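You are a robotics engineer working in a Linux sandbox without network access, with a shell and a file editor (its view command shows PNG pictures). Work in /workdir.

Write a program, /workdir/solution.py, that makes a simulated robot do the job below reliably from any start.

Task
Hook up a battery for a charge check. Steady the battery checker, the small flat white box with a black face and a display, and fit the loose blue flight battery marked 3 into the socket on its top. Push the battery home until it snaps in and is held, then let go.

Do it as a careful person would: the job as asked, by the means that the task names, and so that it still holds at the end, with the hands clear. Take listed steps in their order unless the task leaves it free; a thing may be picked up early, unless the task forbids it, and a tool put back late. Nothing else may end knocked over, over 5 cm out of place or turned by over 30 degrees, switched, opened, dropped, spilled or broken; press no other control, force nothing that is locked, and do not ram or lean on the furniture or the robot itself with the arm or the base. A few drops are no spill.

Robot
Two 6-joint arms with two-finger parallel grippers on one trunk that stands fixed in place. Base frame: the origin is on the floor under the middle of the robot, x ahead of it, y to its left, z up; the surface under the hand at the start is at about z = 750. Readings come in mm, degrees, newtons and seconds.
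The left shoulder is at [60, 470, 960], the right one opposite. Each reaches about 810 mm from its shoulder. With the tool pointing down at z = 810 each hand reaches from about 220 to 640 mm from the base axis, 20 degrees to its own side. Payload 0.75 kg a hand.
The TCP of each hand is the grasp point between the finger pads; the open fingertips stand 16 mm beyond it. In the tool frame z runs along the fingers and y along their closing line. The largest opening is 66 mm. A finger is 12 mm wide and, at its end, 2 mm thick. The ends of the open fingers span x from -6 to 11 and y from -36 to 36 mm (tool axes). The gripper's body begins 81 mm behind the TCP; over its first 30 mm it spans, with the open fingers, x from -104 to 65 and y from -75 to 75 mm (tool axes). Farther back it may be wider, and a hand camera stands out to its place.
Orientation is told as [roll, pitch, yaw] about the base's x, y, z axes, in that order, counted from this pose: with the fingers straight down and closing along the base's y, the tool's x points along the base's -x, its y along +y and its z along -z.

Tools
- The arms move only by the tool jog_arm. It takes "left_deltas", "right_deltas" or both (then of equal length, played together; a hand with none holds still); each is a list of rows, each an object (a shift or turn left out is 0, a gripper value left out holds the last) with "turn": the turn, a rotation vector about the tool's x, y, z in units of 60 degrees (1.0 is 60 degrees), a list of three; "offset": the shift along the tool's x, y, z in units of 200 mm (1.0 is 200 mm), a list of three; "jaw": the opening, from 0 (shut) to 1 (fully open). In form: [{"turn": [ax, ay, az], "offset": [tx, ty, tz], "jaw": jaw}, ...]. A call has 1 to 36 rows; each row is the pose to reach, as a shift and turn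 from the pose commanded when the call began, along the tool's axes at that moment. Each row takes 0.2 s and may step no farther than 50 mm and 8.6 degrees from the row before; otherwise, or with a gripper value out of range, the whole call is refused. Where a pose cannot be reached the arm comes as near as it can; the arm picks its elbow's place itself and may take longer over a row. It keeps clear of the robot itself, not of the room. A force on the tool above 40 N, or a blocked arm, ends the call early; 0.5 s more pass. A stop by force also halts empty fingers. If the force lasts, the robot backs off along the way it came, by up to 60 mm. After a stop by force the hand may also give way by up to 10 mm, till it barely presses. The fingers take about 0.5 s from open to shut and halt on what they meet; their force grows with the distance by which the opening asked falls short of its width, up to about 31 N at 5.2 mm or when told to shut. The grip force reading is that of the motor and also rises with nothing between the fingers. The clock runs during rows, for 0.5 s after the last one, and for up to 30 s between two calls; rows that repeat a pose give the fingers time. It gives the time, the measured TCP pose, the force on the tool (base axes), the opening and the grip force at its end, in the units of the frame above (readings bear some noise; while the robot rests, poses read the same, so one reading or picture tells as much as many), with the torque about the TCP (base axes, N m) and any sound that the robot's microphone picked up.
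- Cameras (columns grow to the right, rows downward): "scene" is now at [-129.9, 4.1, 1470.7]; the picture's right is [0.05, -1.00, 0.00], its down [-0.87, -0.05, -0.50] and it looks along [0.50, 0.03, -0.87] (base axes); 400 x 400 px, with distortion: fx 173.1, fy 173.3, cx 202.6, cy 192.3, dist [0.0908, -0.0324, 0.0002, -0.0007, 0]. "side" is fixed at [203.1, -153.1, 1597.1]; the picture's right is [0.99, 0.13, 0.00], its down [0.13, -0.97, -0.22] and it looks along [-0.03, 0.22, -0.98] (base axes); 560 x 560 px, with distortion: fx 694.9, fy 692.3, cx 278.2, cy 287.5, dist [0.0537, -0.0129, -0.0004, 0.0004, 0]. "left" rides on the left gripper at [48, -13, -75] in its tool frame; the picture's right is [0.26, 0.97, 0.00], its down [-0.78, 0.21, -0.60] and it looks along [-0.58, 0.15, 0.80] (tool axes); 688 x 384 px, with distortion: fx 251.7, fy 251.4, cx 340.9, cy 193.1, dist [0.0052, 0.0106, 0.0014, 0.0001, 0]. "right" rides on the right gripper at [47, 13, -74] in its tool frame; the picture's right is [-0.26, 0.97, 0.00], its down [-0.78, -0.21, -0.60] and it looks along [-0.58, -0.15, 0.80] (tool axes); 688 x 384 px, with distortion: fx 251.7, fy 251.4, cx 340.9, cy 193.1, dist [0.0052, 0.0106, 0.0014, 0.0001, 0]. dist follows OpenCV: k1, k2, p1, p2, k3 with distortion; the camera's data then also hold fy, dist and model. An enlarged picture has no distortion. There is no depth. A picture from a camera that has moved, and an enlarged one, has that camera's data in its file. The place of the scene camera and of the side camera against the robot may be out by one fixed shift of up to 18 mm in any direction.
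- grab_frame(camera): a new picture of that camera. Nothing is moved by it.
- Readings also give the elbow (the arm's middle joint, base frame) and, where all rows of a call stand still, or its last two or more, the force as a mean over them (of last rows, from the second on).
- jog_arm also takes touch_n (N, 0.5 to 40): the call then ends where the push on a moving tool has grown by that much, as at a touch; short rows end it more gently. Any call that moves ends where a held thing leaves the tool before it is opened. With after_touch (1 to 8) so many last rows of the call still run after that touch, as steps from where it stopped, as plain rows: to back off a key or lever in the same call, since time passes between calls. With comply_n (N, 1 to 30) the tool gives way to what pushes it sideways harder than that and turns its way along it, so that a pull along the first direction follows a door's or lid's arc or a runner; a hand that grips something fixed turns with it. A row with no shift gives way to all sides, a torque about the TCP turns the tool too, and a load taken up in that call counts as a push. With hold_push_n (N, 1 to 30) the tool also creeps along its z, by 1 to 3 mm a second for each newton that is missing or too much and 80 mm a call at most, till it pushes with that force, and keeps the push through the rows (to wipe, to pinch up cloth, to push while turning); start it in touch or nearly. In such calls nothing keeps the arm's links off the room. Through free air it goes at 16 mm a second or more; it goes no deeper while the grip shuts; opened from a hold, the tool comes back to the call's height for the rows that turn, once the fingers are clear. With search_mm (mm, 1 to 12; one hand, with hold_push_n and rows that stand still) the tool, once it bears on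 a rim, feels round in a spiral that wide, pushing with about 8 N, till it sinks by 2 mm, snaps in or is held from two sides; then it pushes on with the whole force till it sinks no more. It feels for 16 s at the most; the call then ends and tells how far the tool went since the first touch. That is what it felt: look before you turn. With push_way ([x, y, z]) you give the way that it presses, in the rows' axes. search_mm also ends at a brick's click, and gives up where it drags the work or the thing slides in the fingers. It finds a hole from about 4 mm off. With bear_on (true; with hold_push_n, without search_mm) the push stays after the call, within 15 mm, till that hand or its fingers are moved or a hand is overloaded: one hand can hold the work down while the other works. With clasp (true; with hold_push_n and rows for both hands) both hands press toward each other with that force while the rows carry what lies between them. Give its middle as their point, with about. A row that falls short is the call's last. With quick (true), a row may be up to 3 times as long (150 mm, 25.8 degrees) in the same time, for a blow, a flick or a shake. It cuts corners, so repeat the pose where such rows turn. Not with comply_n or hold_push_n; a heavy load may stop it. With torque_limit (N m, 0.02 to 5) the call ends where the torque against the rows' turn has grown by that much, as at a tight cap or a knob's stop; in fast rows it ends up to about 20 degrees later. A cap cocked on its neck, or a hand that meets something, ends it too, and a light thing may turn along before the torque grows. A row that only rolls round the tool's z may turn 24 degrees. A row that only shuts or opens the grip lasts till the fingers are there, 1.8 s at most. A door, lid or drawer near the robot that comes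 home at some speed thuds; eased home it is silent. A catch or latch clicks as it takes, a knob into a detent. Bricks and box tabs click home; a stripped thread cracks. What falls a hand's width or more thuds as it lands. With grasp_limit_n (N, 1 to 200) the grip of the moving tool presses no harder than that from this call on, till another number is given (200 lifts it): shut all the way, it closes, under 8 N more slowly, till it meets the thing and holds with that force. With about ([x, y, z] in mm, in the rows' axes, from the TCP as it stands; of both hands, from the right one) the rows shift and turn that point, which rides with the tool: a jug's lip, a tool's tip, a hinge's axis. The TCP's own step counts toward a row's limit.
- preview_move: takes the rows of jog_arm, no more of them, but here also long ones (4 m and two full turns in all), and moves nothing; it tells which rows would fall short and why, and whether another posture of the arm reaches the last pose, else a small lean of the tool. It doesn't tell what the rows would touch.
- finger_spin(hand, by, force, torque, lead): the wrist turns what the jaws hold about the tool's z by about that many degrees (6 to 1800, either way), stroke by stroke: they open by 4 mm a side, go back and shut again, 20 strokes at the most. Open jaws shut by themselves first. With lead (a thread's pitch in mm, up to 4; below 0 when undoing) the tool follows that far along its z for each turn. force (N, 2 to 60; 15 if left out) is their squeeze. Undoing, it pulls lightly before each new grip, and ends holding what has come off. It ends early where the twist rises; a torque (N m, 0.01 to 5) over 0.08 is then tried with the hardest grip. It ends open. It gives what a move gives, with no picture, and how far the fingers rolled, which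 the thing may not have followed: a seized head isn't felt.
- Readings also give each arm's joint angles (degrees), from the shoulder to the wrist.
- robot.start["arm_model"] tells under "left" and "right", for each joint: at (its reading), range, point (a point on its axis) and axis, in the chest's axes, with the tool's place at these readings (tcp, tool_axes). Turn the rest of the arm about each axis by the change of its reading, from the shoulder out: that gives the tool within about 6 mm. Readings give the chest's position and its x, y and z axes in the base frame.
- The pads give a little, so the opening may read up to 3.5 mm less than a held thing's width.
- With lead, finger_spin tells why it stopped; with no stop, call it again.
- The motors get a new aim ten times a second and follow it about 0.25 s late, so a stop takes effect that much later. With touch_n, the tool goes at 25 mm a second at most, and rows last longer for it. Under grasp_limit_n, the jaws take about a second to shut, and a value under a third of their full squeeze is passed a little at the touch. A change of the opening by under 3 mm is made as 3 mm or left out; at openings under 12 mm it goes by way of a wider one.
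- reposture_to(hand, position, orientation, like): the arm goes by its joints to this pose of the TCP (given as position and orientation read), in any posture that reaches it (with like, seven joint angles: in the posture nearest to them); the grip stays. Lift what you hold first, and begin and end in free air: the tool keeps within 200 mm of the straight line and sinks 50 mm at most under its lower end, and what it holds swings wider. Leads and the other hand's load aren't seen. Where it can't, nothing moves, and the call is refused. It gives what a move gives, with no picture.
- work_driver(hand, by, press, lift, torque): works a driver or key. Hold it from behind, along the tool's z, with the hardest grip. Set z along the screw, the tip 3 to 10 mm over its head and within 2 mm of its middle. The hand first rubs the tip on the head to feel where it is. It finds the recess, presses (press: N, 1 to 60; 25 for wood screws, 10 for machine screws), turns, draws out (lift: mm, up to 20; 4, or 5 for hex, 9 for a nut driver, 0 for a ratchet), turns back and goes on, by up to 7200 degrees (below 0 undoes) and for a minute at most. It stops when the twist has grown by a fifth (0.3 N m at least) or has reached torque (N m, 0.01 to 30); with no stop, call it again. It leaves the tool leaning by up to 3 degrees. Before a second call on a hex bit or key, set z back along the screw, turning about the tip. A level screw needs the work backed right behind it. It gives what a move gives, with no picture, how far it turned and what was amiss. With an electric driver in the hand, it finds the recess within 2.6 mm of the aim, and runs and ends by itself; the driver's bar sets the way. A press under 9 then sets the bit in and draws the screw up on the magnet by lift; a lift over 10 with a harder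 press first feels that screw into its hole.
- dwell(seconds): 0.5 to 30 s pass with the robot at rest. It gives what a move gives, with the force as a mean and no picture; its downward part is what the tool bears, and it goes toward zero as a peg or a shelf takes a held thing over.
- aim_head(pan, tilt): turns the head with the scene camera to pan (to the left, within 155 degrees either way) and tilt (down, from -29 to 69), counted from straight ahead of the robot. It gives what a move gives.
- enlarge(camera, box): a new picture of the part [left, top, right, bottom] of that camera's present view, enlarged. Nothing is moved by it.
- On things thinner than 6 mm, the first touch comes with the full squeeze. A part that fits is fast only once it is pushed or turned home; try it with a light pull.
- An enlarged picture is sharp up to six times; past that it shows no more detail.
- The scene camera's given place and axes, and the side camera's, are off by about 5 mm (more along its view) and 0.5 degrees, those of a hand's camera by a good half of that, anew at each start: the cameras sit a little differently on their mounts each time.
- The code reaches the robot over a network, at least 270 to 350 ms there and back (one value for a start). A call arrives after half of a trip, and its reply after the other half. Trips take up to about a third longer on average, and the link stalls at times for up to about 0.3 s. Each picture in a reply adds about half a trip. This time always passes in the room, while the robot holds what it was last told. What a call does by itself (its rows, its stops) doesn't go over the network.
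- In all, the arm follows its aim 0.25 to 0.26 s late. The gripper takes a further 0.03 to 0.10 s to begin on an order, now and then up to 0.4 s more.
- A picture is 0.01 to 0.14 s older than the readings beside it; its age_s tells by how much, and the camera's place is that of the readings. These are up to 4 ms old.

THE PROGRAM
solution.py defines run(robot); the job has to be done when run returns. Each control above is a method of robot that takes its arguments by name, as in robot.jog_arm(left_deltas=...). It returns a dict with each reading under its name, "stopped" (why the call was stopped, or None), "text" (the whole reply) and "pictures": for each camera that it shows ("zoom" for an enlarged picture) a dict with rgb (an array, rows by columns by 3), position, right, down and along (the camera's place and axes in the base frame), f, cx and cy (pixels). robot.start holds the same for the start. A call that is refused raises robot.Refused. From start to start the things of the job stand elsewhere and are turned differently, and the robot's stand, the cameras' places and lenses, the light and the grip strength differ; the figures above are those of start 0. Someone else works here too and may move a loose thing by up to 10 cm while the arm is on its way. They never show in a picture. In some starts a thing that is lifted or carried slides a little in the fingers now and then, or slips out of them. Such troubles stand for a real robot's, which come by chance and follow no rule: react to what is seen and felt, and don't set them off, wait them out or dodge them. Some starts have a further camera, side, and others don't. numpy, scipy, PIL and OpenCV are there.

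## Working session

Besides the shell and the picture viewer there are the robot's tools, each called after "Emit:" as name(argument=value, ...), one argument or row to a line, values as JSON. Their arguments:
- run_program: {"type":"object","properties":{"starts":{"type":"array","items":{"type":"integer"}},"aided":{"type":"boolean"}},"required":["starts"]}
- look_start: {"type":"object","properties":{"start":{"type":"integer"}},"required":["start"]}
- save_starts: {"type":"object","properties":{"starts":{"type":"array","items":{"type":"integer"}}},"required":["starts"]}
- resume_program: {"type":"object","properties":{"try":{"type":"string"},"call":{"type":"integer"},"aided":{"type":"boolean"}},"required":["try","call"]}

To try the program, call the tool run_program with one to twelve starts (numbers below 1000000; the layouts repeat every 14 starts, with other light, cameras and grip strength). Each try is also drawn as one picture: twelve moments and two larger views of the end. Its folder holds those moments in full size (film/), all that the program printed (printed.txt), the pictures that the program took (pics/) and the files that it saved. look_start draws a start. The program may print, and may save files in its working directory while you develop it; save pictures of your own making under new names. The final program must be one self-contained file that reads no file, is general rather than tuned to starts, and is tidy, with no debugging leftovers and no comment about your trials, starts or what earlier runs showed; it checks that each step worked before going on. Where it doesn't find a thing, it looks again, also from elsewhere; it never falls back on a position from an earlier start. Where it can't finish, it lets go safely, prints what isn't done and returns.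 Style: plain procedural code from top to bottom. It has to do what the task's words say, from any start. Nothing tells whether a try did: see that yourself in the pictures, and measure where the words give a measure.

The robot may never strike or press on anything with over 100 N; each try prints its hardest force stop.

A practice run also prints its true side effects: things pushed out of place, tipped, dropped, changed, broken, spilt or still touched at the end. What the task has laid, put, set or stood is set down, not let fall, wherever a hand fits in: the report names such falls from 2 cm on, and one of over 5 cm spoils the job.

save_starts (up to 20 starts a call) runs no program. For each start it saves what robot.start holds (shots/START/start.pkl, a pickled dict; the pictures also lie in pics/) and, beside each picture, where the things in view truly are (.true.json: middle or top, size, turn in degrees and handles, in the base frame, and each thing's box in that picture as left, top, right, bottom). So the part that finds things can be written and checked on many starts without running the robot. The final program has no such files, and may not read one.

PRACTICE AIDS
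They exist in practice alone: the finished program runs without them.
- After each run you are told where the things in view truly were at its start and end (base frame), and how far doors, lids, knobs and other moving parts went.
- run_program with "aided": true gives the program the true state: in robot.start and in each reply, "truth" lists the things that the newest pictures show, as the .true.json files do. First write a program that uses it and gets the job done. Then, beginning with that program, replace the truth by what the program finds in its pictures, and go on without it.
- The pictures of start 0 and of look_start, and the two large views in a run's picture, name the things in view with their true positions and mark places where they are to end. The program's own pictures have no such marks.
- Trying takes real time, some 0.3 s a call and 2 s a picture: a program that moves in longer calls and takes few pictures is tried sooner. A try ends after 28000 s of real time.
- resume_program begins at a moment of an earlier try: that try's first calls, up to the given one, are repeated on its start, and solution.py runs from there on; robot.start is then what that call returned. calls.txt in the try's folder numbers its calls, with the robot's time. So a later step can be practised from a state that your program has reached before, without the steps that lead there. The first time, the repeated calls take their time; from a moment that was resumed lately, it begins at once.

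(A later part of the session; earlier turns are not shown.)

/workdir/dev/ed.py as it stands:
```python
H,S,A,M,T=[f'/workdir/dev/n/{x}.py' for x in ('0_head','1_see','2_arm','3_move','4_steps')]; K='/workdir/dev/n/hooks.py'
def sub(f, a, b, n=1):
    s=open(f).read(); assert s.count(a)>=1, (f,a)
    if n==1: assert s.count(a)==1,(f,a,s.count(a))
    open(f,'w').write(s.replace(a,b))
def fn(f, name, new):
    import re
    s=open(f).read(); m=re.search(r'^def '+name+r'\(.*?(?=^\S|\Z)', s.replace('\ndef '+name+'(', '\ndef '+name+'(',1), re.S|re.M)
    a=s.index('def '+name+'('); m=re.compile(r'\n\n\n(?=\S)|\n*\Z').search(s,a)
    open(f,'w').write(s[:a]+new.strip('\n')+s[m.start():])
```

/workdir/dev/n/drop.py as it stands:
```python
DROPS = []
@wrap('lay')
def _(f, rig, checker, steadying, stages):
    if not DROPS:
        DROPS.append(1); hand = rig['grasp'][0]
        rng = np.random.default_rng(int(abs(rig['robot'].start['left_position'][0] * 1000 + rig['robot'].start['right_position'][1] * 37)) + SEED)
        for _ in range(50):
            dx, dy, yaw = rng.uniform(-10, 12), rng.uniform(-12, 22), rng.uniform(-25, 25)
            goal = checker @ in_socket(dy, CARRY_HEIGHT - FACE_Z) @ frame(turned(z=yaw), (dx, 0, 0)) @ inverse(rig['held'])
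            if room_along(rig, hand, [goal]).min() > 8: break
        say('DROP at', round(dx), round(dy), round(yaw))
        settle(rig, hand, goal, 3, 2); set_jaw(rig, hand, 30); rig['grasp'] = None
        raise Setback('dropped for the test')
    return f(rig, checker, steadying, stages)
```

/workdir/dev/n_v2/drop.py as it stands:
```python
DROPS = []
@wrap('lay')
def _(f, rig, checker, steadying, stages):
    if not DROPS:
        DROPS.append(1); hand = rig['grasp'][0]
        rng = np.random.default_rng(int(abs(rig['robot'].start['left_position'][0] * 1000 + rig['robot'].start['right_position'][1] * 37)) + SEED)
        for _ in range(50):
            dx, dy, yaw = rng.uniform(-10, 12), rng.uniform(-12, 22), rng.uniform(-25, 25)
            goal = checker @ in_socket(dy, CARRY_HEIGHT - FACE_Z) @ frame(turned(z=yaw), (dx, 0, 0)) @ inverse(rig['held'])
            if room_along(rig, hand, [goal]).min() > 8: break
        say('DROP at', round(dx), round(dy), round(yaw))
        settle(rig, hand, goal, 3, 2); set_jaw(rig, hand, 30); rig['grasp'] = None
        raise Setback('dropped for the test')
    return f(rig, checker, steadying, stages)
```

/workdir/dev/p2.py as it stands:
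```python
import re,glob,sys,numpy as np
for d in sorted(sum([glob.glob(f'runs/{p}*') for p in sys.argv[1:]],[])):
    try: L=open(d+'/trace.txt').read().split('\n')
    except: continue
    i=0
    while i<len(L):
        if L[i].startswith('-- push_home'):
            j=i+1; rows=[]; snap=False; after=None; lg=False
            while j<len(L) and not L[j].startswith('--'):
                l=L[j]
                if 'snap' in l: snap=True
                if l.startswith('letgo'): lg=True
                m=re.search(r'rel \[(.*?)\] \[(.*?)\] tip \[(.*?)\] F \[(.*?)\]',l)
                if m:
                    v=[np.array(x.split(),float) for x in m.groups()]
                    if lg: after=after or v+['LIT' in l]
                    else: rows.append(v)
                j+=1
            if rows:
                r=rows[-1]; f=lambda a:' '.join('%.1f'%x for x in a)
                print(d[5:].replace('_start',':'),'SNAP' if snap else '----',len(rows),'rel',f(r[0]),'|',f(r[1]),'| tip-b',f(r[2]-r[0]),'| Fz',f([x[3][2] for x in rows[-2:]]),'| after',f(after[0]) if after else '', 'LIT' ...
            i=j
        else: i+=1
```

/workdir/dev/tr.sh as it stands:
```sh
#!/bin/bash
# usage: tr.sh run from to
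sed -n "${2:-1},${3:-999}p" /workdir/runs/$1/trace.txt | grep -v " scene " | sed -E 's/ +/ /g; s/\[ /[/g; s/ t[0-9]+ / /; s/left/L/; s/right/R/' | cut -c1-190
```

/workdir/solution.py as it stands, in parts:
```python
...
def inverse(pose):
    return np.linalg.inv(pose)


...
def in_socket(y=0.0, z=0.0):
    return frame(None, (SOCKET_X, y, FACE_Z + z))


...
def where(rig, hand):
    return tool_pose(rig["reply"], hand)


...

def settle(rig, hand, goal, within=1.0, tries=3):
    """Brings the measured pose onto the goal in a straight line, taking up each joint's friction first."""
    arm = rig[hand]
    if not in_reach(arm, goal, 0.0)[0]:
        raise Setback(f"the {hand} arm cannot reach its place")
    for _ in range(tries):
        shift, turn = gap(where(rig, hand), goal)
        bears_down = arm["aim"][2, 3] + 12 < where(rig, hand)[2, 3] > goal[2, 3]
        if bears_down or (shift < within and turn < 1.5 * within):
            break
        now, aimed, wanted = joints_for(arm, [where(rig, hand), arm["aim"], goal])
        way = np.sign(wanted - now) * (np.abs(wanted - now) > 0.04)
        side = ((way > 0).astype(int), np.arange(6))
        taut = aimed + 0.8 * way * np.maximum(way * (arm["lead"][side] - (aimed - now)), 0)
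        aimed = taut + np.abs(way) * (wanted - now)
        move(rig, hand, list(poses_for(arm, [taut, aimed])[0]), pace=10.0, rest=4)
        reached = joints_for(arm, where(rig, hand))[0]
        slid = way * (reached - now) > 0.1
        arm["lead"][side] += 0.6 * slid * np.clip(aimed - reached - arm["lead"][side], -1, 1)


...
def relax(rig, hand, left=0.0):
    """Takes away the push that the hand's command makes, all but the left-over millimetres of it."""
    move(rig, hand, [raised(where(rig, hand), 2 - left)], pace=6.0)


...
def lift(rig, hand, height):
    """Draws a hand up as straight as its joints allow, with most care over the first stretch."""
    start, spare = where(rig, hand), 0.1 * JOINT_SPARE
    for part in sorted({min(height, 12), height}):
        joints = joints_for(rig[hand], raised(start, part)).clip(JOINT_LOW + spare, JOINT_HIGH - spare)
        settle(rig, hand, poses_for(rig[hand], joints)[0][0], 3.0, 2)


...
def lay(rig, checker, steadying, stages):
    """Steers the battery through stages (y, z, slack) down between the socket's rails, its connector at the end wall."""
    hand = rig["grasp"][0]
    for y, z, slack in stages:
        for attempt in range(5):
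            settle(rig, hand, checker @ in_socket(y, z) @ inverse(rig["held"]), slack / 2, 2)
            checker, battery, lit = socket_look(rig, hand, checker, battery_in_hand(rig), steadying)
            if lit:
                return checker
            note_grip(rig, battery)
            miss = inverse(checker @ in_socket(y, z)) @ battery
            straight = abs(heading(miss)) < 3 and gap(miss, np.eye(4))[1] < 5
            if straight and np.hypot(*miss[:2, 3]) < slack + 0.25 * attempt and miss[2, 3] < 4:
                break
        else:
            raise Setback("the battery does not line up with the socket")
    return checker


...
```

Emit:
run_program(
  starts=[36,40,41,43,44,46],
)

```text
start 36: the program ran to its end; ended at 168 s after 94 calls; force stops 0; side effects: none; picture: runs/030_start36/film.png
truly, at the start (base frame, mm): battery checker middle [264.0, -70.0, 764.0], turned 50.0 degrees; number 3 flight battery middle [350.0, 50.0, 754.0], turned -90.0 degrees; white remote elevator stick middle [565.0, 180.0, 803.0], turned to 0.0 degrees (shut 0.0, open 22.0); bench scale tare button middle [524.0, -205.0, 769.0], slid to -0.0 (shut 0.0, open 2.0); white remote flight mode switch middle [540.0, 225.0, 787.0], slid to 4.0 (shut 0.0, open 8.0); white remote aileron gimbal middle [565.0, 180.0, 786.0], turned to 0.0 degrees (shut -22.0, open 22.0); white remote throttle stick middle [552.0, 269.0, 802.0], turned to -0.0 degrees (shut 0.0, open 32.0); white remote power button middle [558.0, 226.0, 786.0], slid to -0.0 (shut 0.0, open 1.0); remote control middle [538.0, 224.0, 768.0], turned -85.0 degrees; white remote rudder gimbal middle [558.0, 269.0, 786.0], turned to 0.0 degrees (shut -22.0, open 22.0); bench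 scale middle [610.0, -150.0, 759.0], turned -90.0 degrees
truly, at the end (base frame, mm): battery checker middle [267.0, -67.0, 764.0], turned 49.0 degrees; white remote throttle stick middle [552.0, 269.0, 802.0], turned to -0.0 degrees (shut 0.0, open 32.0); white remote flight mode switch middle [540.0, 225.0, 787.0], slid to 4.0 (shut 0.0, open 8.0); bench scale tare button middle [524.0, -205.0, 769.0], slid to -0.0 (shut 0.0, open 2.0); white remote rudder gimbal middle [558.0, 269.0, 786.0], turned to 0.0 degrees (shut -22.0, open 22.0); remote control middle [538.0, 224.0, 768.0], turned -85.0 degrees; white remote power button middle [558.0, 226.0, 786.0], slid to -0.0 (shut 0.0, open 1.0); white remote elevator stick middle [565.0, 180.0, 803.0], turned to 0.0 degrees (shut 0.0, open 22.0); number 3 flight battery middle [287.0, -48.0, 775.0], turned 50.0 degrees; white remote aileron gimbal middle [565.0, 180.0, 786.0], turned to 0.0 degrees (shut -22.0, open 22.0); balsa sheet middle [590.0, -380.0, 753.0], turned -96.0 degrees; bench scale middle [610.0, -150.0, 759.0], turned -90.0 degrees; plywood doubler middle [525.0, -580.0, 751.0], turned -79.0 degrees; instruction leaflet middle [608.0, 544.0, 750.0], its own corners [[508.0, 614.0, 750.0], [508.0, 474.0, 750.0], [708.0, 474.0, 750.0], [708.0, 614.0, 750.0]], 100% lying open; port propeller middle [663.0, 516.0, 795.0], turned to 0.0 degrees (shut 0.0, open 360.0); spare wing panel middle [745.0, -380.0, 754.0], turned -90.0 degrees
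truly, parts that move: white remote elevator stick turns from 0 (shut) to 22 (open) degrees: 0 at the start, 0 to 0 on the way, 0 at the end; bench scale tare button slides from 0 (shut) to 2 (open) mm: -0 at the start, -0 to -0 on the way, -0 at the end; white remote flight mode switch slides from 0 (shut) to 8 (open) mm: 4 at the start, 4 to 4 on the way, 4 at the end; white remote aileron gimbal turns from -22 (shut) to 22 (open) degrees: 0 at the start, 0 to 0 on the way, 0 at the end; white remote throttle stick turns from 0 (shut) to 32 (open) degrees: -0 at the start, -0 to -0 on the way, -0 at the end; white remote power button slides from 0 (shut) to 1 (open) mm: -0 at the start, -0 to -0 on the way, -0 at the end; white remote rudder gimbal turns from -22 (shut) to 22 (open) degrees: 0 at the start, 0 to 0 on the way, 0 at the end; port sport plane propeller turns from 0 (shut) to 360 (open) degrees: -0 at the start, -0 to -0 on the way, -0 at the end
The battery is home and held, and the display shows its charge.
cpu 9

start 40: the program ran to its end; ended at 225 s after 129 calls; force stops 0; side effects: none; picture: runs/030_start40/film.png
truly, at the start (base frame, mm): battery checker middle [299.0, -69.0, 764.0], turned 161.0 degrees; white remote elevator stick middle [515.0, 280.0, 803.0], turned to 0.0 degrees (shut 0.0, open 22.0); number 3 flight battery middle [300.0, 150.0, 754.0], turned -90.0 degrees; white remote aileron gimbal middle [515.0, 280.0, 786.0], turned to 0.0 degrees (shut -22.0, open 22.0); bench scale tare button middle [474.0, -105.0, 769.0], slid to -0.0 (shut 0.0, open 2.0); white remote power button middle [508.0, 326.0, 786.0], slid to -0.0 (shut 0.0, open 1.0); remote control middle [488.0, 324.0, 768.0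], turned -85.0 degrees; bench scale middle [560.0, -50.0, 759.0], turned -90.0 degrees; balsa sheet middle [540.0, -280.0, 753.0], turned -96.0 degrees; starboard sport plane propeller middle [717.0, 228.0, 796.0], turned to -0.0 degrees (shut 0.0, open 360.0); port sport plane propeller middle [711.0, 100.0, 796.0], turned to -0.0 degrees (shut 0.0, open 360.0); balsa offcut middle [689.0, 6.0, 753.0], turned -98.0 degrees; sport plane middle [749.0, 162.0, 800.0], turned 88.0 degrees
truly, at the end (base frame, mm): battery checker middle [300.0, -67.0, 764.0], turned 162.0 degrees; white remote elevator stick middle [515.0, 280.0, 803.0], turned to 0.0 degrees (shut 0.0, open 22.0); remote control middle [488.0, 324.0, 768.0], turned -85.0 degrees; white remote power button middle [508.0, 326.0, 786.0], slid to -0.0 (shut 0.0, open 1.0); white remote aileron gimbal middle [515.0, 280.0, 786.0], turned to 0.0 degrees (shut -22.0, open 22.0); balsa sheet middle [540.0, -280.0, 753.0], turned -96.0 degrees; bench scale tare button middle [474.0, -105.0, 769.0], slid to -0.0 (shut 0.0, open 2.0); number 3 flight battery middle [274.0, -57.0, 775.0], turned 162.0 degrees; plywood doubler middle [475.0, -480.0, 751.0], turned -79.0 degrees; bench scale middle [560.0, -50.0, 759.0], turned -90.0 degrees; sanding block middle [620.0, -450.0, 765.0], turned -10.0 degrees; foam offcut middle [474.0, -584.0, 753.0], turned -70.0 degrees; spare wing panel middle [695.0, -280.0, 754.0], turned -90.0 degrees; starboard sport plane propeller middle [717.0, 228.0, 796.0], turned to -0.0 degrees (shut 0.0, open 360.0); sponge middle [600.0, -550.0, 766.0]; wooden spreader middle [480.0, -650.0, 751.0], turned -20.0 degrees
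truly, parts that move: white remote elevator stick turns from 0 (shut) to 22 (open) degrees: 0 at the start, 0 to 0 on the way, 0 at the end; white remote aileron gimbal turns from -22 (shut) to 22 (open) degrees: 0 at the start, 0 to 0 on the way, 0 at the end; bench scale tare button slides from 0 (shut) to 2 (open) mm: -0 at the start, -0 to -0 on the way, -0 at the end; white remote power button slides from 0 (shut) to 1 (open) mm: -0 at the start, -0 to -0 on the way, -0 at the end; starboard sport plane propeller turns from 0 (shut) to 360 (open) degrees: -0 at the start, -0 to -0 on the way, -0 at the end; port sport plane propeller turns from 0 (shut) to 360 (open) degrees: -0 at the start, -0 to -0 on the way, -0 at the end; white remote left steering trim button slides from 0 (shut) to 1 (open) mm: -0 at the start, -0 to -0 on the way, -0 at the end; white remote flight mode switch slides from 0 (shut) to 8 (open) mm: 4 at the start, 4 to 4 on the way, 4 at the end
Setback: the battery does not line up with the socket
The battery is home and held, and the display shows its charge.
cpu 15

start 41: the program ran to its end; ended at 145 s after 77 calls; force stops 0; side effects: none; picture: runs/030_start41/film.png
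truly, at the start (base frame, mm): battery checker middle [272.0, -91.0, 764.0], turned 132.0 degrees; number 3 flight battery middle [350.0, 100.0, 754.0], turned -90.0 degrees; white remote elevator stick middle [565.0, 230.0, 803.0], turned to 0.0 degrees (shut 0.0, open 22.0); white remote flight mode switch middle [540.0, 276.0, 787.0], slid to 4.0 (shut 0.0, open 8.0); white remote aileron gimbal middle [565.0, 230.0, 786.0], turned to 0.0 degrees (shut -22.0, open 22.0); white remote power button middle [558.0, 276.0, 786.0], slid to -0.0 (shut 0.0, open 1.0); remote control middle [538.0, 274.0, 768.0], turned -85.0 degrees; white remote throttle stick middle [552.0, 319.0, 802.0], turned to -0.0 degrees (shut 0.0, open 32.0); white remote rudder gimbal middle [558.0, 320.0, 786.0], turned to 0.0 degrees (shut -22.0, open 22.0); bench scale tare button middle [524.0, -155.0, 769.0], slid to -0.0 (shut 0.0, open 2.0); bench scale middle [610.0, -100.0, 759.0], turned -90.0 degrees; starboard sport plane propeller middle [767.0, 178.0, 796.0], turned to -0.0 degrees (shut 0.0, open 360.0); balsa sheet middle [590.0, -330.0, 753.0], turned -96.0 degrees; port sport plane propeller middle [761.0, 50.0, 796.0], turned to -0.0 degrees (shut 0.0, open 360.0)
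truly, at the end (base frame, mm): battery checker middle [272.0, -90.0, 764.0], turned 134.0 degrees; white remote flight mode switch middle [540.0, 276.0, 787.0], slid to 4.0 (shut 0.0, open 8.0); white remote throttle stick middle [552.0, 319.0, 802.0], turned to -0.0 degrees (shut 0.0, open 32.0); remote control middle [538.0, 274.0, 768.0], turned -85.0 degrees; number 3 flight battery middle [254.0, -69.0, 775.0], turned 133.0 degrees; white remote power button middle [558.0, 276.0, 786.0], slid to -0.0 (shut 0.0, open 1.0); white remote elevator stick middle [565.0, 230.0, 803.0], turned to 0.0 degrees (shut 0.0, open 22.0); white remote rudder gimbal middle [558.0, 320.0, 786.0], turned to 0.0 degrees (shut -22.0, open 22.0); bench scale tare button middle [524.0, -155.0, 769.0], slid to -0.0 (shut 0.0, open 2.0); white remote aileron gimbal middle [565.0, 230.0, 786.0], turned to 0.0 degrees (shut -22.0, open 22.0); balsa sheet middle [590.0, -330.0, 753.0], turned -96.0 degrees; plywood doubler middle [525.0, -530.0, 751.0], turned -79.0 degrees; bench scale middle [610.0, -100.0, 759.0], turned -90.0 degrees; sanding block middle [670.0, -500.0, 765.0], turned -10.0 degrees; spare wing panel middle [745.0, -330.0, 754.0], turned -90.0 degrees
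truly, parts that move: white remote elevator stick turns from 0 (shut) to 22 (open) degrees: 0 at the start, 0 to 0 on the way, 0 at the end; white remote flight mode switch slides from 0 (shut) to 8 (open) mm: 4 at the start, 4 to 4 on the way, 4 at the end; white remote aileron gimbal turns from -22 (shut) to 22 (open) degrees: 0 at the start, 0 to 0 on the way, 0 at the end; white remote power button slides from 0 (shut) to 1 (open) mm: -0 at the start, -0 to -0 on the way, -0 at the end; white remote throttle stick turns from 0 (shut) to 32 (open) degrees: -0 at the start, -0 to -0 on the way, -0 at the end; white remote rudder gimbal turns from -22 (shut) to 22 (open) degrees: 0 at the start, 0 to 0 on the way, 0 at the end; bench scale tare button slides from 0 (shut) to 2 (open) mm: -0 at the start, -0 to -0 on the way, -0 at the end; starboard sport plane propeller turns from 0 (shut) to 360 (open) degrees: -0 at the start, -0 to -0 on the way, -0 at the end
The battery is home and held, and the display shows its charge.
cpu 8

start 43: the program ran to its end; ended at 160 s after 84 calls; force stops 0; side effects: none; picture: runs/030_start43/film.png
truly, at the start (base frame, mm): battery checker middle [314.0, 24.0, 764.0], turned 177.0 degrees; white remote elevator stick middle [465.0, 280.0, 803.0], turned to 0.0 degrees (shut 0.0, open 22.0); white remote left steering trim button middle [445.0, 293.0, 786.0], slid to -0.0 (shut 0.0, open 1.0); white remote right steering trim button middle [446.0, 280.0, 786.0], slid to -0.0 (shut 0.0, open 1.0); white remote throttle stick middle [452.0, 369.0, 802.0], turned to -0.0 degrees (shut 0.0, open 32.0); white remote nose-up trim button middle [453.0, 304.0, 786.0], slid to -0.0 (shut 0.0, open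 1.0); white remote flight mode switch middle [440.0, 326.0, 787.0], slid to 4.0 (shut 0.0, open 8.0); white remote aileron gimbal middle [465.0, 280.0, 786.0], turned to 0.0 degrees (shut -22.0, open 22.0); white remote nose-down trim button middle [466.0, 306.0, 786.0], slid to -0.0 (shut 0.0, open 1.0); white remote power button middle [458.0, 326.0, 786.0], slid to -0.0 (shut 0.0, open 1.0); white remote light button middle [449.0, 349.0, 786.0], slid to -0.0 (shut 0.0, open 1.0); white remote right turning trim button middle [439.0, 358.0, 786.0], slid to -0.0 (shut 0.0, open 1.0); white remote rate button middle [462.0, 348.0, 786.0], slid to -0.0 (shut 0.0, open 1.0); white remote left turning trim button middle [438.0, 371.0, 786.0], slid to -0.0 (shut 0.0, open 1.0); white remote rudder gimbal middle [458.0, 370.0, 786.0], turned to 0.0 degrees (shut -22.0, open 22.0); remote control middle [438.0, 324.0, 768.0], turned -85.0 degrees
truly, at the end (base frame, mm): battery checker middle [315.0, 21.0, 764.0], turned 179.0 degrees; white remote left steering trim button middle [445.0, 293.0, 786.0], slid to -0.0 (shut 0.0, open 1.0); white remote right steering trim button middle [446.0, 280.0, 786.0], slid to -0.0 (shut 0.0, open 1.0); white remote elevator stick middle [465.0, 280.0, 803.0], turned to 0.0 degrees (shut 0.0, open 22.0); white remote flight mode switch middle [440.0, 326.0, 787.0], slid to 4.0 (shut 0.0, open 8.0); white remote nose-up trim button middle [453.0, 304.0, 786.0], slid to -0.0 (shut 0.0, open 1.0); white remote right turning trim button middle [439.0, 358.0, 786.0], slid to -0.0 (shut 0.0, open 1.0); white remote aileron gimbal middle [465.0, 280.0, 786.0], turned to 0.0 degrees (shut -22.0, open 22.0); white remote throttle stick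 middle [452.0, 369.0, 802.0], turned to -0.0 degrees (shut 0.0, open 32.0); white remote power button middle [458.0, 326.0, 786.0], slid to -0.0 (shut 0.0, open 1.0); white remote light button middle [449.0, 349.0, 786.0], slid to -0.0 (shut 0.0, open 1.0); white remote nose-down trim button middle [466.0, 306.0, 786.0], slid to -0.0 (shut 0.0, open 1.0); white remote left turning trim button middle [438.0, 371.0, 786.0], slid to -0.0 (shut 0.0, open 1.0); remote control middle [438.0, 324.0, 768.0], turned -85.0 degrees; white remote rate button middle [462.0, 348.0, 786.0], slid to -0.0 (shut 0.0, open 1.0); white remote rudder gimbal middle [458.0, 370.0, 786.0], turned to 0.0 degrees (shut -22.0, open 22.0)
truly, parts that move: white remote elevator stick turns from 0 (shut) to 22 (open) degrees: 0 at the start, 0 to 0 on the way, 0 at the end; white remote left steering trim button slides from 0 (shut) to 1 (open) mm: -0 at the start, -0 to -0 on the way, -0 at the end; white remote right steering trim button slides from 0 (shut) to 1 (open) mm: -0 at the start, -0 to -0 on the way, -0 at the end; white remote throttle stick turns from 0 (shut) to 32 (open) degrees: -0 at the start, -0 to -0 on the way, -0 at the end; white remote nose-up trim button slides from 0 (shut) to 1 (open) mm: -0 at the start, -0 to -0 on the way, -0 at the end; white remote flight mode switch slides from 0 (shut) to 8 (open) mm: 4 at the start, 4 to 4 on the way, 4 at the end; white remote aileron gimbal turns from -22 (shut) to 22 (open) degrees: 0 at the start, 0 to 0 on the way, 0 at the end; white remote nose-down trim button slides from 0 (shut) to 1 (open) mm: -0 at the start, -0 to -0 on the way, -0 at the end
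The battery is home and held, and the display shows its charge.
cpu 11

start 44: the program ran to its end; ended at 147 s after 81 calls; force stops 0; side effects: none; picture: runs/030_start44/film.png
truly, at the start (base frame, mm): battery checker middle [292.0, -45.0, 764.0], turned 5.0 degrees; white remote elevator stick middle [515.0, 180.0, 803.0], turned to 0.0 degrees (shut 0.0, open 22.0); white remote right steering trim button middle [496.0, 179.0, 786.0], slid to -0.0 (shut 0.0, open 1.0); white remote left steering trim button middle [495.0, 193.0, 786.0], slid to -0.0 (shut 0.0, open 1.0); white remote flight mode switch middle [490.0, 225.0, 787.0], slid to 4.0 (shut 0.0, open 8.0); white remote nose-up trim button middle [503.0, 203.0, 786.0], slid to -0.0 (shut 0.0, open 1.0); white remote aileron gimbal middle [515.0, 180.0, 786.0], turned to 0.0 degrees (shut -22.0, open 22.0); white remote throttle stick middle [502.0, 269.0, 802.0], turned to -0.0 degrees (shut 0.0, open 32.0); white remote power button middle [508.0, 226.0, 786.0], slid to -0.0 (shut 0.0, open 1.0); white remote right turning trim button middle [489.0, 258.0, 786.0], slid to -0.0 (shut 0.0, open 1.0); remote control middle [488.0, 224.0, 768.0], turned -85.0 degrees; white remote rudder gimbal middle [508.0, 269.0, 786.0], turned to 0.0 degrees (shut -22.0, open 22.0); number 3 flight battery middle [300.0, 50.0, 754.0], turned -90.0 degrees; bench scale tare button middle [474.0, -205.0, 769.0], slid to -0.0 (shut 0.0, open 2.0); bench scale middle [560.0, -150.0, 759.0], turned -90.0 degrees; starboard sport plane propeller middle [717.0, 128.0, 796.0], turned to -0.0 degrees (shut 0.0, open 360.0)
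truly, at the end (base frame, mm): battery checker middle [293.0, -44.0, 764.0], turned 5.0 degrees; white remote throttle stick middle [502.0, 269.0, 802.0], turned to -0.0 degrees (shut 0.0, open 32.0); white remote right turning trim button middle [489.0, 258.0, 786.0], slid to -0.0 (shut 0.0, open 1.0); white remote flight mode switch middle [490.0, 225.0, 787.0], slid to 4.0 (shut 0.0, open 8.0); white remote rudder gimbal middle [508.0, 269.0, 786.0], turned to 0.0 degrees (shut -22.0, open 22.0); remote control middle [488.0, 224.0, 768.0], turned -85.0 degrees; white remote power button middle [508.0, 226.0, 786.0], slid to -0.0 (shut 0.0, open 1.0); white remote left steering trim button middle [495.0, 193.0, 786.0], slid to -0.0 (shut 0.0, open 1.0); white remote nose-up trim button middle [503.0, 203.0, 786.0], slid to -0.0 (shut 0.0, open 1.0); white remote elevator stick middle [515.0, 180.0, 803.0], turned to 0.0 degrees (shut 0.0, open 22.0); white remote aileron gimbal middle [515.0, 180.0, 786.0], turned to 0.0 degrees (shut -22.0, open 22.0); number 3 flight battery middle [321.0, -44.0, 775.0], turned 4.0 degrees; balsa sheet middle [540.0, -380.0, 753.0], turned -96.0 degrees; bench scale middle [560.0, -150.0, 759.0], turned -90.0 degrees; plywood doubler middle [475.0, -580.0, 751.0], turned -79.0 degrees; instruction leaflet middle [558.0, 544.0, 750.0], its own corners [[458.0, 614.0, 750.0], [458.0, 474.0, 750.0], [658.0, 474.0, 750.0], [658.0, 614.0, 750.0]], 100% lying open
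truly, parts that move: white remote elevator stick turns from 0 (shut) to 22 (open) degrees: 0 at the start, 0 to 0 on the way, 0 at the end; white remote right steering trim button slides from 0 (shut) to 1 (open) mm: -0 at the start, -0 to -0 on the way, -0 at the end; white remote left steering trim button slides from 0 (shut) to 1 (open) mm: -0 at the start, -0 to -0 on the way, -0 at the end; white remote flight mode switch slides from 0 (shut) to 8 (open) mm: 4 at the start, 4 to 4 on the way, 4 at the end; white remote nose-up trim button slides from 0 (shut) to 1 (open) mm: -0 at the start, -0 to -0 on the way, -0 at the end; white remote aileron gimbal turns from -22 (shut) to 22 (open) degrees: 0 at the start, 0 to 0 on the way, 0 at the end; white remote throttle stick turns from 0 (shut) to 32 (open) degrees: -0 at the start, -0 to -0 on the way, -0 at the end; white remote power button slides from 0 (shut) to 1 (open) mm: -0 at the start, -0 to -0 on the way, -0 at the end
The battery is home and held, and the display shows its charge.
cpu 8

start 46: the program ran to its end; ended at 154 s after 79 calls; force stops 0; side effects: none; picture: runs/030_start46/film.png
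truly, at the start (base frame, mm): battery checker middle [276.0, -23.0, 764.0], turned 129.0 degrees; bench scale tare button middle [474.0, -105.0, 769.0], slid to -0.0 (shut 0.0, open 2.0); white remote elevator stick middle [515.0, 280.0, 803.0], turned to 0.0 degrees (shut 0.0, open 22.0); white remote right steering trim button middle [496.0, 279.0, 786.0], slid to -0.0 (shut 0.0, open 1.0); white remote left steering trim button middle [495.0, 293.0, 786.0], slid to -0.0 (shut 0.0, open 1.0); number 3 flight battery middle [300.0, 150.0, 754.0], turned -90.0 degrees; white remote flight mode switch middle [490.0, 325.0, 787.0], slid to 4.0 (shut 0.0, open 8.0); white remote nose-up trim button middle [503.0, 303.0, 786.0], slid to -0.0 (shut 0.0, open 1.0); white remote aileron gimbal middle [515.0, 280.0, 786.0], turned to 0.0 degrees (shut -22.0, open 22.0); white remote nose-down trim button middle [516.0, 306.0, 786.0], slid to -0.0 (shut 0.0, open 1.0); white remote throttle stick middle [502.0, 369.0, 802.0], turned to -0.0 degrees (shut 0.0, open 32.0); white remote power button middle [508.0, 326.0, 786.0], slid to -0.0 (shut 0.0, open 1.0); bench scale middle [560.0, -50.0, 759.0], turned -90.0 degrees; white remote right turning trim button middle [489.0, 358.0, 786.0], slid to -0.0 (shut 0.0, open 1.0); white remote light button middle [499.0, 349.0, 786.0], slid to -0.0 (shut 0.0, open 1.0); remote control middle [488.0, 324.0, 768.0], turned -85.0 degrees
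truly, at the end (base frame, mm): battery checker middle [278.0, -24.0, 764.0], turned 128.0 degrees; white remote elevator stick middle [515.0, 280.0, 803.0], turned to 0.0 degrees (shut 0.0, open 22.0); white remote throttle stick middle [502.0, 369.0, 802.0], turned to -0.0 degrees (shut 0.0, open 32.0); remote control middle [488.0, 324.0, 768.0], turned -85.0 degrees; white remote power button middle [508.0, 326.0, 786.0], slid to -0.0 (shut 0.0, open 1.0); white remote aileron gimbal middle [515.0, 280.0, 786.0], turned to 0.0 degrees (shut -22.0, open 22.0); white remote rudder gimbal middle [508.0, 369.0, 786.0], turned to 0.0 degrees (shut -22.0, open 22.0); balsa sheet middle [540.0, -280.0, 753.0], turned -96.0 degrees; bench scale tare button middle [474.0, -105.0, 769.0], slid to -0.0 (shut 0.0, open 2.0); plywood doubler middle [475.0, -480.0, 751.0], turned -79.0 degrees; number 3 flight battery middle [262.0, -1.0, 775.0], turned 127.0 degrees; bench scale middle [560.0, -50.0, 759.0], turned -90.0 degrees; sanding block middle [620.0, -450.0, 765.0], turned -10.0 degrees; foam offcut middle [474.0, -584.0, 753.0], turned -70.0 degrees; spare wing panel middle [695.0, -280.0, 754.0], turned -90.0 degrees; starboard sport plane propeller middle [717.0, 228.0, 796.0], turned to -0.0 degrees (shut 0.0, open 360.0)
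truly, parts that move: bench scale tare button slides from 0 (shut) to 2 (open) mm: -0 at the start, -0 to -0 on the way, -0 at the end; white remote elevator stick turns from 0 (shut) to 22 (open) degrees: 0 at the start, 0 to 0 on the way, 0 at the end; white remote right steering trim button slides from 0 (shut) to 1 (open) mm: -0 at the start, -0 to -0 on the way, -0 at the end; white remote left steering trim button slides from 0 (shut) to 1 (open) mm: -0 at the start, -0 to -0 on the way, -0 at the end; white remote flight mode switch slides from 0 (shut) to 8 (open) mm: 4 at the start, 4 to 4 on the way, 4 at the end; white remote nose-up trim button slides from 0 (shut) to 1 (open) mm: -0 at the start, -0 to -0 on the way, -0 at the end; white remote aileron gimbal turns from -22 (shut) to 22 (open) degrees: 0 at the start, 0 to 0 on the way, 0 at the end; white remote nose-down trim button slides from 0 (shut) to 1 (open) mm: -0 at the start, -0 to -0 on the way, -0 at the end
The battery is home and held, and the display shows its charge.
cpu 11
```

```bash
cd /workdir; dev/tr.sh 030_start40 | grep -v " R C0... \[" | sed -n 2,60p | cut -c1-175; python3 dev/p2.py 030
```

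```text
plan L (-90, 12) 39 22 True [-38.3 35.9 31.7] [-146.4 -33.4 -110.4]
-- grasp c6 L (-90, 12)
5 c9 L B0.65 [293.2 148.3 749. ] [-1.1 -0.8 -85.7] tip [-0.6 16.2 70.8]
6 c11 L B1.00 [294.2 151.9 748. ] [-0. -0.4 -85.4] tip [3.9 -3.2 33.4]
7 c13 L B1.00 [295.1 153.2 747.1] [-0.7 -1.2 -85.3] tip [0.4 -3.5 20. ]
touch L [9.3 5.4 3.5 2.7 2.6 2.6] Fz [7 6 6 12 13 12]
8 c20 L B1.00 [296.3 153.9 747.2] [-1.2 -1.9 -85.2] tip [0.3 -3.3 3.8]
depth L -2.8
9 c24 L B1.00 [297.2 153.9 749.9] [-0.7 -2.3 -85.1] tip [0.5 -2.4 5.7]
10 c27 L B1.00 [297.7 154.3 750.2] [-0.5 -2.6 -85.1] tip [1.1 -3.4 3.7]
-- raise_to_carry c29
11 c33 L B1.00 [322.8 285.3 801.5] [-0.5 -1.5 -67.4] tip [3.1 -3.9 4.1]
-- steady c33 R
touch R [8.4 6. 4.8 4.9 4.3 4.5] Fz [5 6 8 12 14 16]
depth R -6.8
-- bring_over c47
16 c50 L C0.90 B0.96 C [300.8 -73.2 753.6] 164.5 rel [3. -19.8 28.4] [-3.3 2.3 -4.3] tip [6.7 -22.5 31.9] F [14. -16.5 0.8]
-- lay c50
17 c52 L C0.89 B0.98 C [301.5 -72.1 753.6] 164.7 rel [0.7 -4.5 15.1] [0.3 -0. 0.2] tip [4.3 -7.3 18.7] F [11.4 -13.8 3.4]
18 c55 L C0.87 B0.99 C [302. -71.9 753.1] 164.7 rel [-1.5 -2. 7.1] [0.1 0.5 -0.1] tip [2.3 -4.8 11.2] F [9.5 -11.3 2.1]
19 c58 L C0.87 B0.99 C [302.3 -71.8 753.3] 164.8 rel [0.9 -4.5 5.8] [-0.1 -0.3 -0. ] tip [4.9 -7.3 10. ] F [-5.4 6.1 -4.9]
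20 c61 L C0.85 B0.97 C [302.1 -71.8 753. ] 164.9 rel [-2. -0.4 5.1] [0.5 0.5 -0.2] tip [1.9 -3.2 9. ] F [2.5 -3.5 6. ]
21 c63 L C0.90 B0.98 C [302.1 -71.5 753. ] 164.9 rel [-1.8 -0.5 4.9] [0.4 0.5 0. ] tip [2.1 -3. 8.5] F [3.7 -4.5 6. ]
22 c64 L C0.91 B0.98 C [302.2 -71.5 753. ] 164.9 rel [-1.8 -0.5 5. ] [0.4 0.5 0. ] tip [2.1 -3. 8.5] F [3.7 -4.5 6. ]
23 c65 L C0.91 B0.98 C [302.2 -71.4 753. ] 164.9 rel [-1.8 -0.5 5. ] [0.4 0.5 0. ] tip [2.1 -3. 8.4] F [3.7 -4.5 6. ]
24 c66 L C0.90 B0.98 C [302.2 -71.4 753. ] 164.9 rel [-1.8 -0.5 4.9] [0.4 0.5 0. ] tip [2.1 -3. 8.5] F [3.7 -4.5 6. ]
Setback: the battery does not line up with the socket
-- draw_back c66
-- raise_to_carry c67
-- carry_on c76
27 c79 L B0.95 [319.4 268.6 818.5] [5.7 -2. -164.4] tip [3.6 -2.7 3.6]
plan L (-90, 12) 39 22 True [-44.4 31.3 31.5] [138.1 -21.1 8.1]
28 c80 L B0.96 [319.4 268.6 818.5] [5.8 -2.2 -164.4] tip [3.7 -2.7 3.6]
-- steady c80 R
touch R [11.4 8.8 7.1 3. 0.5 -4.1 -5. -5.1 -5.2 -5.3] Fz [5 5 5 6 6 7 7 10 11 15]
depth R -0.8
-- bring_over c99
33 c101 L C0.88 B0.93 C [299.9 -72.5 753.2] 164.9 rel [-0.2 -12. 30.9] [-3.5 2.6 -3.8] tip [3.7 -14.8 34.8] F [14.1 -17.6 1.4]
-- lay c101
34 c103 L C0.88 B0.99 C [301.6 -71.2 753. ] 165.1 rel [2.6 -4.4 13.3] [-0.3 -0.5 -0. ] tip [6.2 -6.9 17.6] F [0.7 -0.3 4.7]
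35 c106 L C0.91 B0.95 C [301.9 -70.7 753.3] 165.3 rel [1.2 -2.5 6.6] [-0.2 -0.1 -0.3] tip [4.7 -5.4 10.6] F [4.3 -6.3 -6.5]
36 c109 L C0.93 B0.97 C [302.1 -70.5 752.9] 165.8 rel [0.4 -1.9 3.4] [0.2 -0.1 -0.4] tip [4.1 -4.4 7.7] F [-1.8 4.1 5.1]
-- push_home c109
37 c110 L C0.92 B0.98 C [302.1 -70.4 752.9] 165.8 rel [0.4 -2. 3.2] [0.2 -0.1 -0.4] tip [4.1 -4.3 7.7] F [-1.8 4.1 5.1]
38 c112 L C0.93 B0.99 C [302. -70.1 753. ] 165.8 rel [0.1 -1.8 2. ] [0.2 -0. -0.5] tip [3.7 -4.5 6. ] F [-2.8 4. 6.3]
39 c114 L C0.94 B0.99 C [302.4 -70.3 752.9] 165.9 rel [-0.3 -1.1 2. ] [0.5 0.2 -0.8] tip [3.5 -3.7 6. ] F [1.8 -1.6 10.7]
 ! 115 ['heard: snap']
40 c116 L C0.93 B0.99 C [302.3 -70.4 752.8] 166.0 rel [-0.1 -1.6 1. ] [0.4 0. -0.9] tip [3.3 -4.3 5.1] F [12. -13.4 13.7] LIT
letgo [0. 0. 0.2] [1.9 1.4 -0.6] [1.1 1.9 8.9] [1.2 2. 32.3]
41 c121 L C0.93 B0.99 C [300.1 -72. 753.2] 165.9 rel [-0. -1.7 1.6] [0.7 -0.2 -0.9] tip [1.8 -7. 37.2] F [-2.9 1.4 -7.8] LIT
-- draw_back c121
The battery is home and held, and the display shows its charge.
cpu 15
030:36 SNAP 8 rel 0.0 -2.5 0.9 | -0.3 -0.2 1.1 | tip-b 0.8 -1.3 1.9 | Fz 8.0 12.6 | after 0.0 -2.6 1.8 
030:40 SNAP 4 rel -0.1 -1.6 1.0 | 0.4 0.0 -0.9 | tip-b 3.4 -2.7 4.1 | Fz 10.7 13.7 | after -0.0 -1.7 1.6 LIT
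030:41 SNAP 3 rel -0.0 -3.2 0.2 | 0.1 0.2 -1.6 | tip-b 1.8 -1.0 7.9 | Fz 7.5 13.6 | after -0.0 -1.8 0.7 LIT
030:43 SNAP 7 rel 0.0 -1.9 0.4 | 0.7 0.2 -1.4 | tip-b 0.5 1.0 4.8 | Fz 10.9 14.9 | after -0.0 -1.8 1.6 LIT
030:44 SNAP 4 rel 0.5 -3.4 -0.7 | -0.3 -0.1 -0.1 | tip-b -3.2 0.5 4.8 | Fz 9.7 12.8 | after -0.1 -1.8 0.7 LIT
030:46 SNAP 4 rel 0.3 -3.0 -0.6 | 0.2 0.6 -0.6 | tip-b -2.8 -1.6 2.9 | Fz 8.3 11.0 | after -0.1 -1.6 1.4 LIT
```

```bash
cd /workdir; cat dev/k6.py | head -30; python3 dev/k6.py 030_start40 left 50 64
```

```text
import pickle,sys,numpy as np,glob
src=''.join(open(f).read() for f in sorted(glob.glob('/workdir/dev/n/[0-4]*.py'))); exec(src)
np.set_printoptions(precision=2,suppress=True,linewidth=200)
run,h,a,b=sys.argv[1],sys.argv[2],int(sys.argv[3]),int(sys.argv[4])
L=pickle.load(open(f'/workdir/runs/{run}/log.pkl','rb')); st=L[0][2]
arm=arm_from(st,h); aim=tool_pose(st,h); q0=None;a0=None
for i,(n,kw,r) in enumerate(L[1:],1):
    if n=='jog_arm' and h+'_deltas' in kw:
        row=kw[h+'_deltas'][-1]
        aim=aim@frame(Rotation.from_rotvec(np.array(row['turn'])*60,degrees=True).as_matrix(),np.array(row['offset'])*200)
        if r['stopped']: aim=tool_pose(r,h)
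        qa,q=joints_for(arm,[aim,tool_pose(r,h)])
        if a<=i<=b: print(i,r['time'],'daim',qa-a0,'dq',q-q0,'lead',qa-q)
        q0,a0=q,qa
51 92.9 daim [ 0.64 -3.03 -2.47 -4.35 -2.02 -1.88] dq [ 0.55 -2.83 -2.11 -4.7  -1.73 -1.47] lead [ 0.06 -0.94 -0.48 -0.57 -0.67 -0.09]
53 95.5 daim [-0.33 -1.2  -0.72  0.52 -0.45  0.  ] dq [-0.16 -1.2  -0.75  0.71 -0.58 -0.48] lead [-0.11 -0.95 -0.45 -0.76 -0.54  0.4 ]
54 97.5 daim [-0.    0.    0.   -0.46  0.31  0.46] dq [-0.07 -0.12 -0.22 -0.08  0.04  0.06] lead [-0.04 -0.83 -0.23 -1.14 -0.27  0.8 ]
56 100.0 daim [ 0.21  1.46  0.89 -0.34  0.19  0.12] dq [-0.02  0.03  0.35 -0.5   0.09  0.13] lead [ 0.19  0.6   0.31 -0.99 -0.17  0.8 ]
57 102.1 daim [0.13 0.29 0.   0.51 0.1  0.  ] dq [ 0.2   0.1   0.1  -0.01  0.33  0.18] lead [ 0.12  0.79  0.22 -0.47 -0.4   0.61]
59 104.8 daim [-0.38 -1.96 -0.83  0.12 -0.84 -0.66] dq [-0.03 -0.35 -0.57  0.22 -0.3  -0.48] lead [-0.22 -0.81 -0.05 -0.58 -0.94  0.43]
60 106.8 daim [-0.14 -0.27  0.55 -0.29 -0.31  0.51] dq [-0.13 -0.07  0.07 -0.09 -0.67  0.26] lead [-0.22 -1.01  0.43 -0.77 -0.58  0.69]
62 109.4 daim [-0.05 -0.2   0.18  0.22  0.28 -0.68] dq [-0.07 -0.    0.08  0.14 -0.09 -0.42] lead [-0.2  -1.21  0.53 -0.7  -0.21  0.43]
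```

```bash
cd /workdir; python3 - <<'E'
exec(open('/workdir/dev/ed.py').read())
sub(M,'''def settle(rig, hand, goal, within=1.0, tries=3):''','''def rests(rig, hand):
    """Whether the hand stands so far above its command that something must bear it."""
    return where(rig, hand)[2, 3] - rig[hand]["aim"][2, 3] > 12


def settle(rig, hand, goal, within=1.0, tries=3):''')
sub(M,'''        bears_down = arm["aim"][2, 3] + 12 < where(rig, hand)[2, 3] > goal[2, 3]
        if bears_down or (shift < within and turn < 1.5 * within):''','''        blocked = rests(rig, hand) and where(rig, hand)[2, 3] > goal[2, 3]
        if blocked or (shift < within and turn < 1.5 * within):''')
sub(T,'''            settle(rig, hand, checker @ in_socket(y, z) @ inverse(rig["held"]), slack / 2, 2)
''','''            if attempt and rests(rig, hand):
                relax(rig, hand)
                lift(rig, hand, 6)
            settle(rig, hand, checker @ in_socket(y, z) @ inverse(rig["held"]), slack / 2, 2)
''')
E
(cat dev/n/[0-4]*.py dev/n/hooks.py; echo SEED=2; cat dev/n/drop.py) > solution.py; python3 -m pyflakes solution.py
```

```text
python3.13: No module named pyflakes
```

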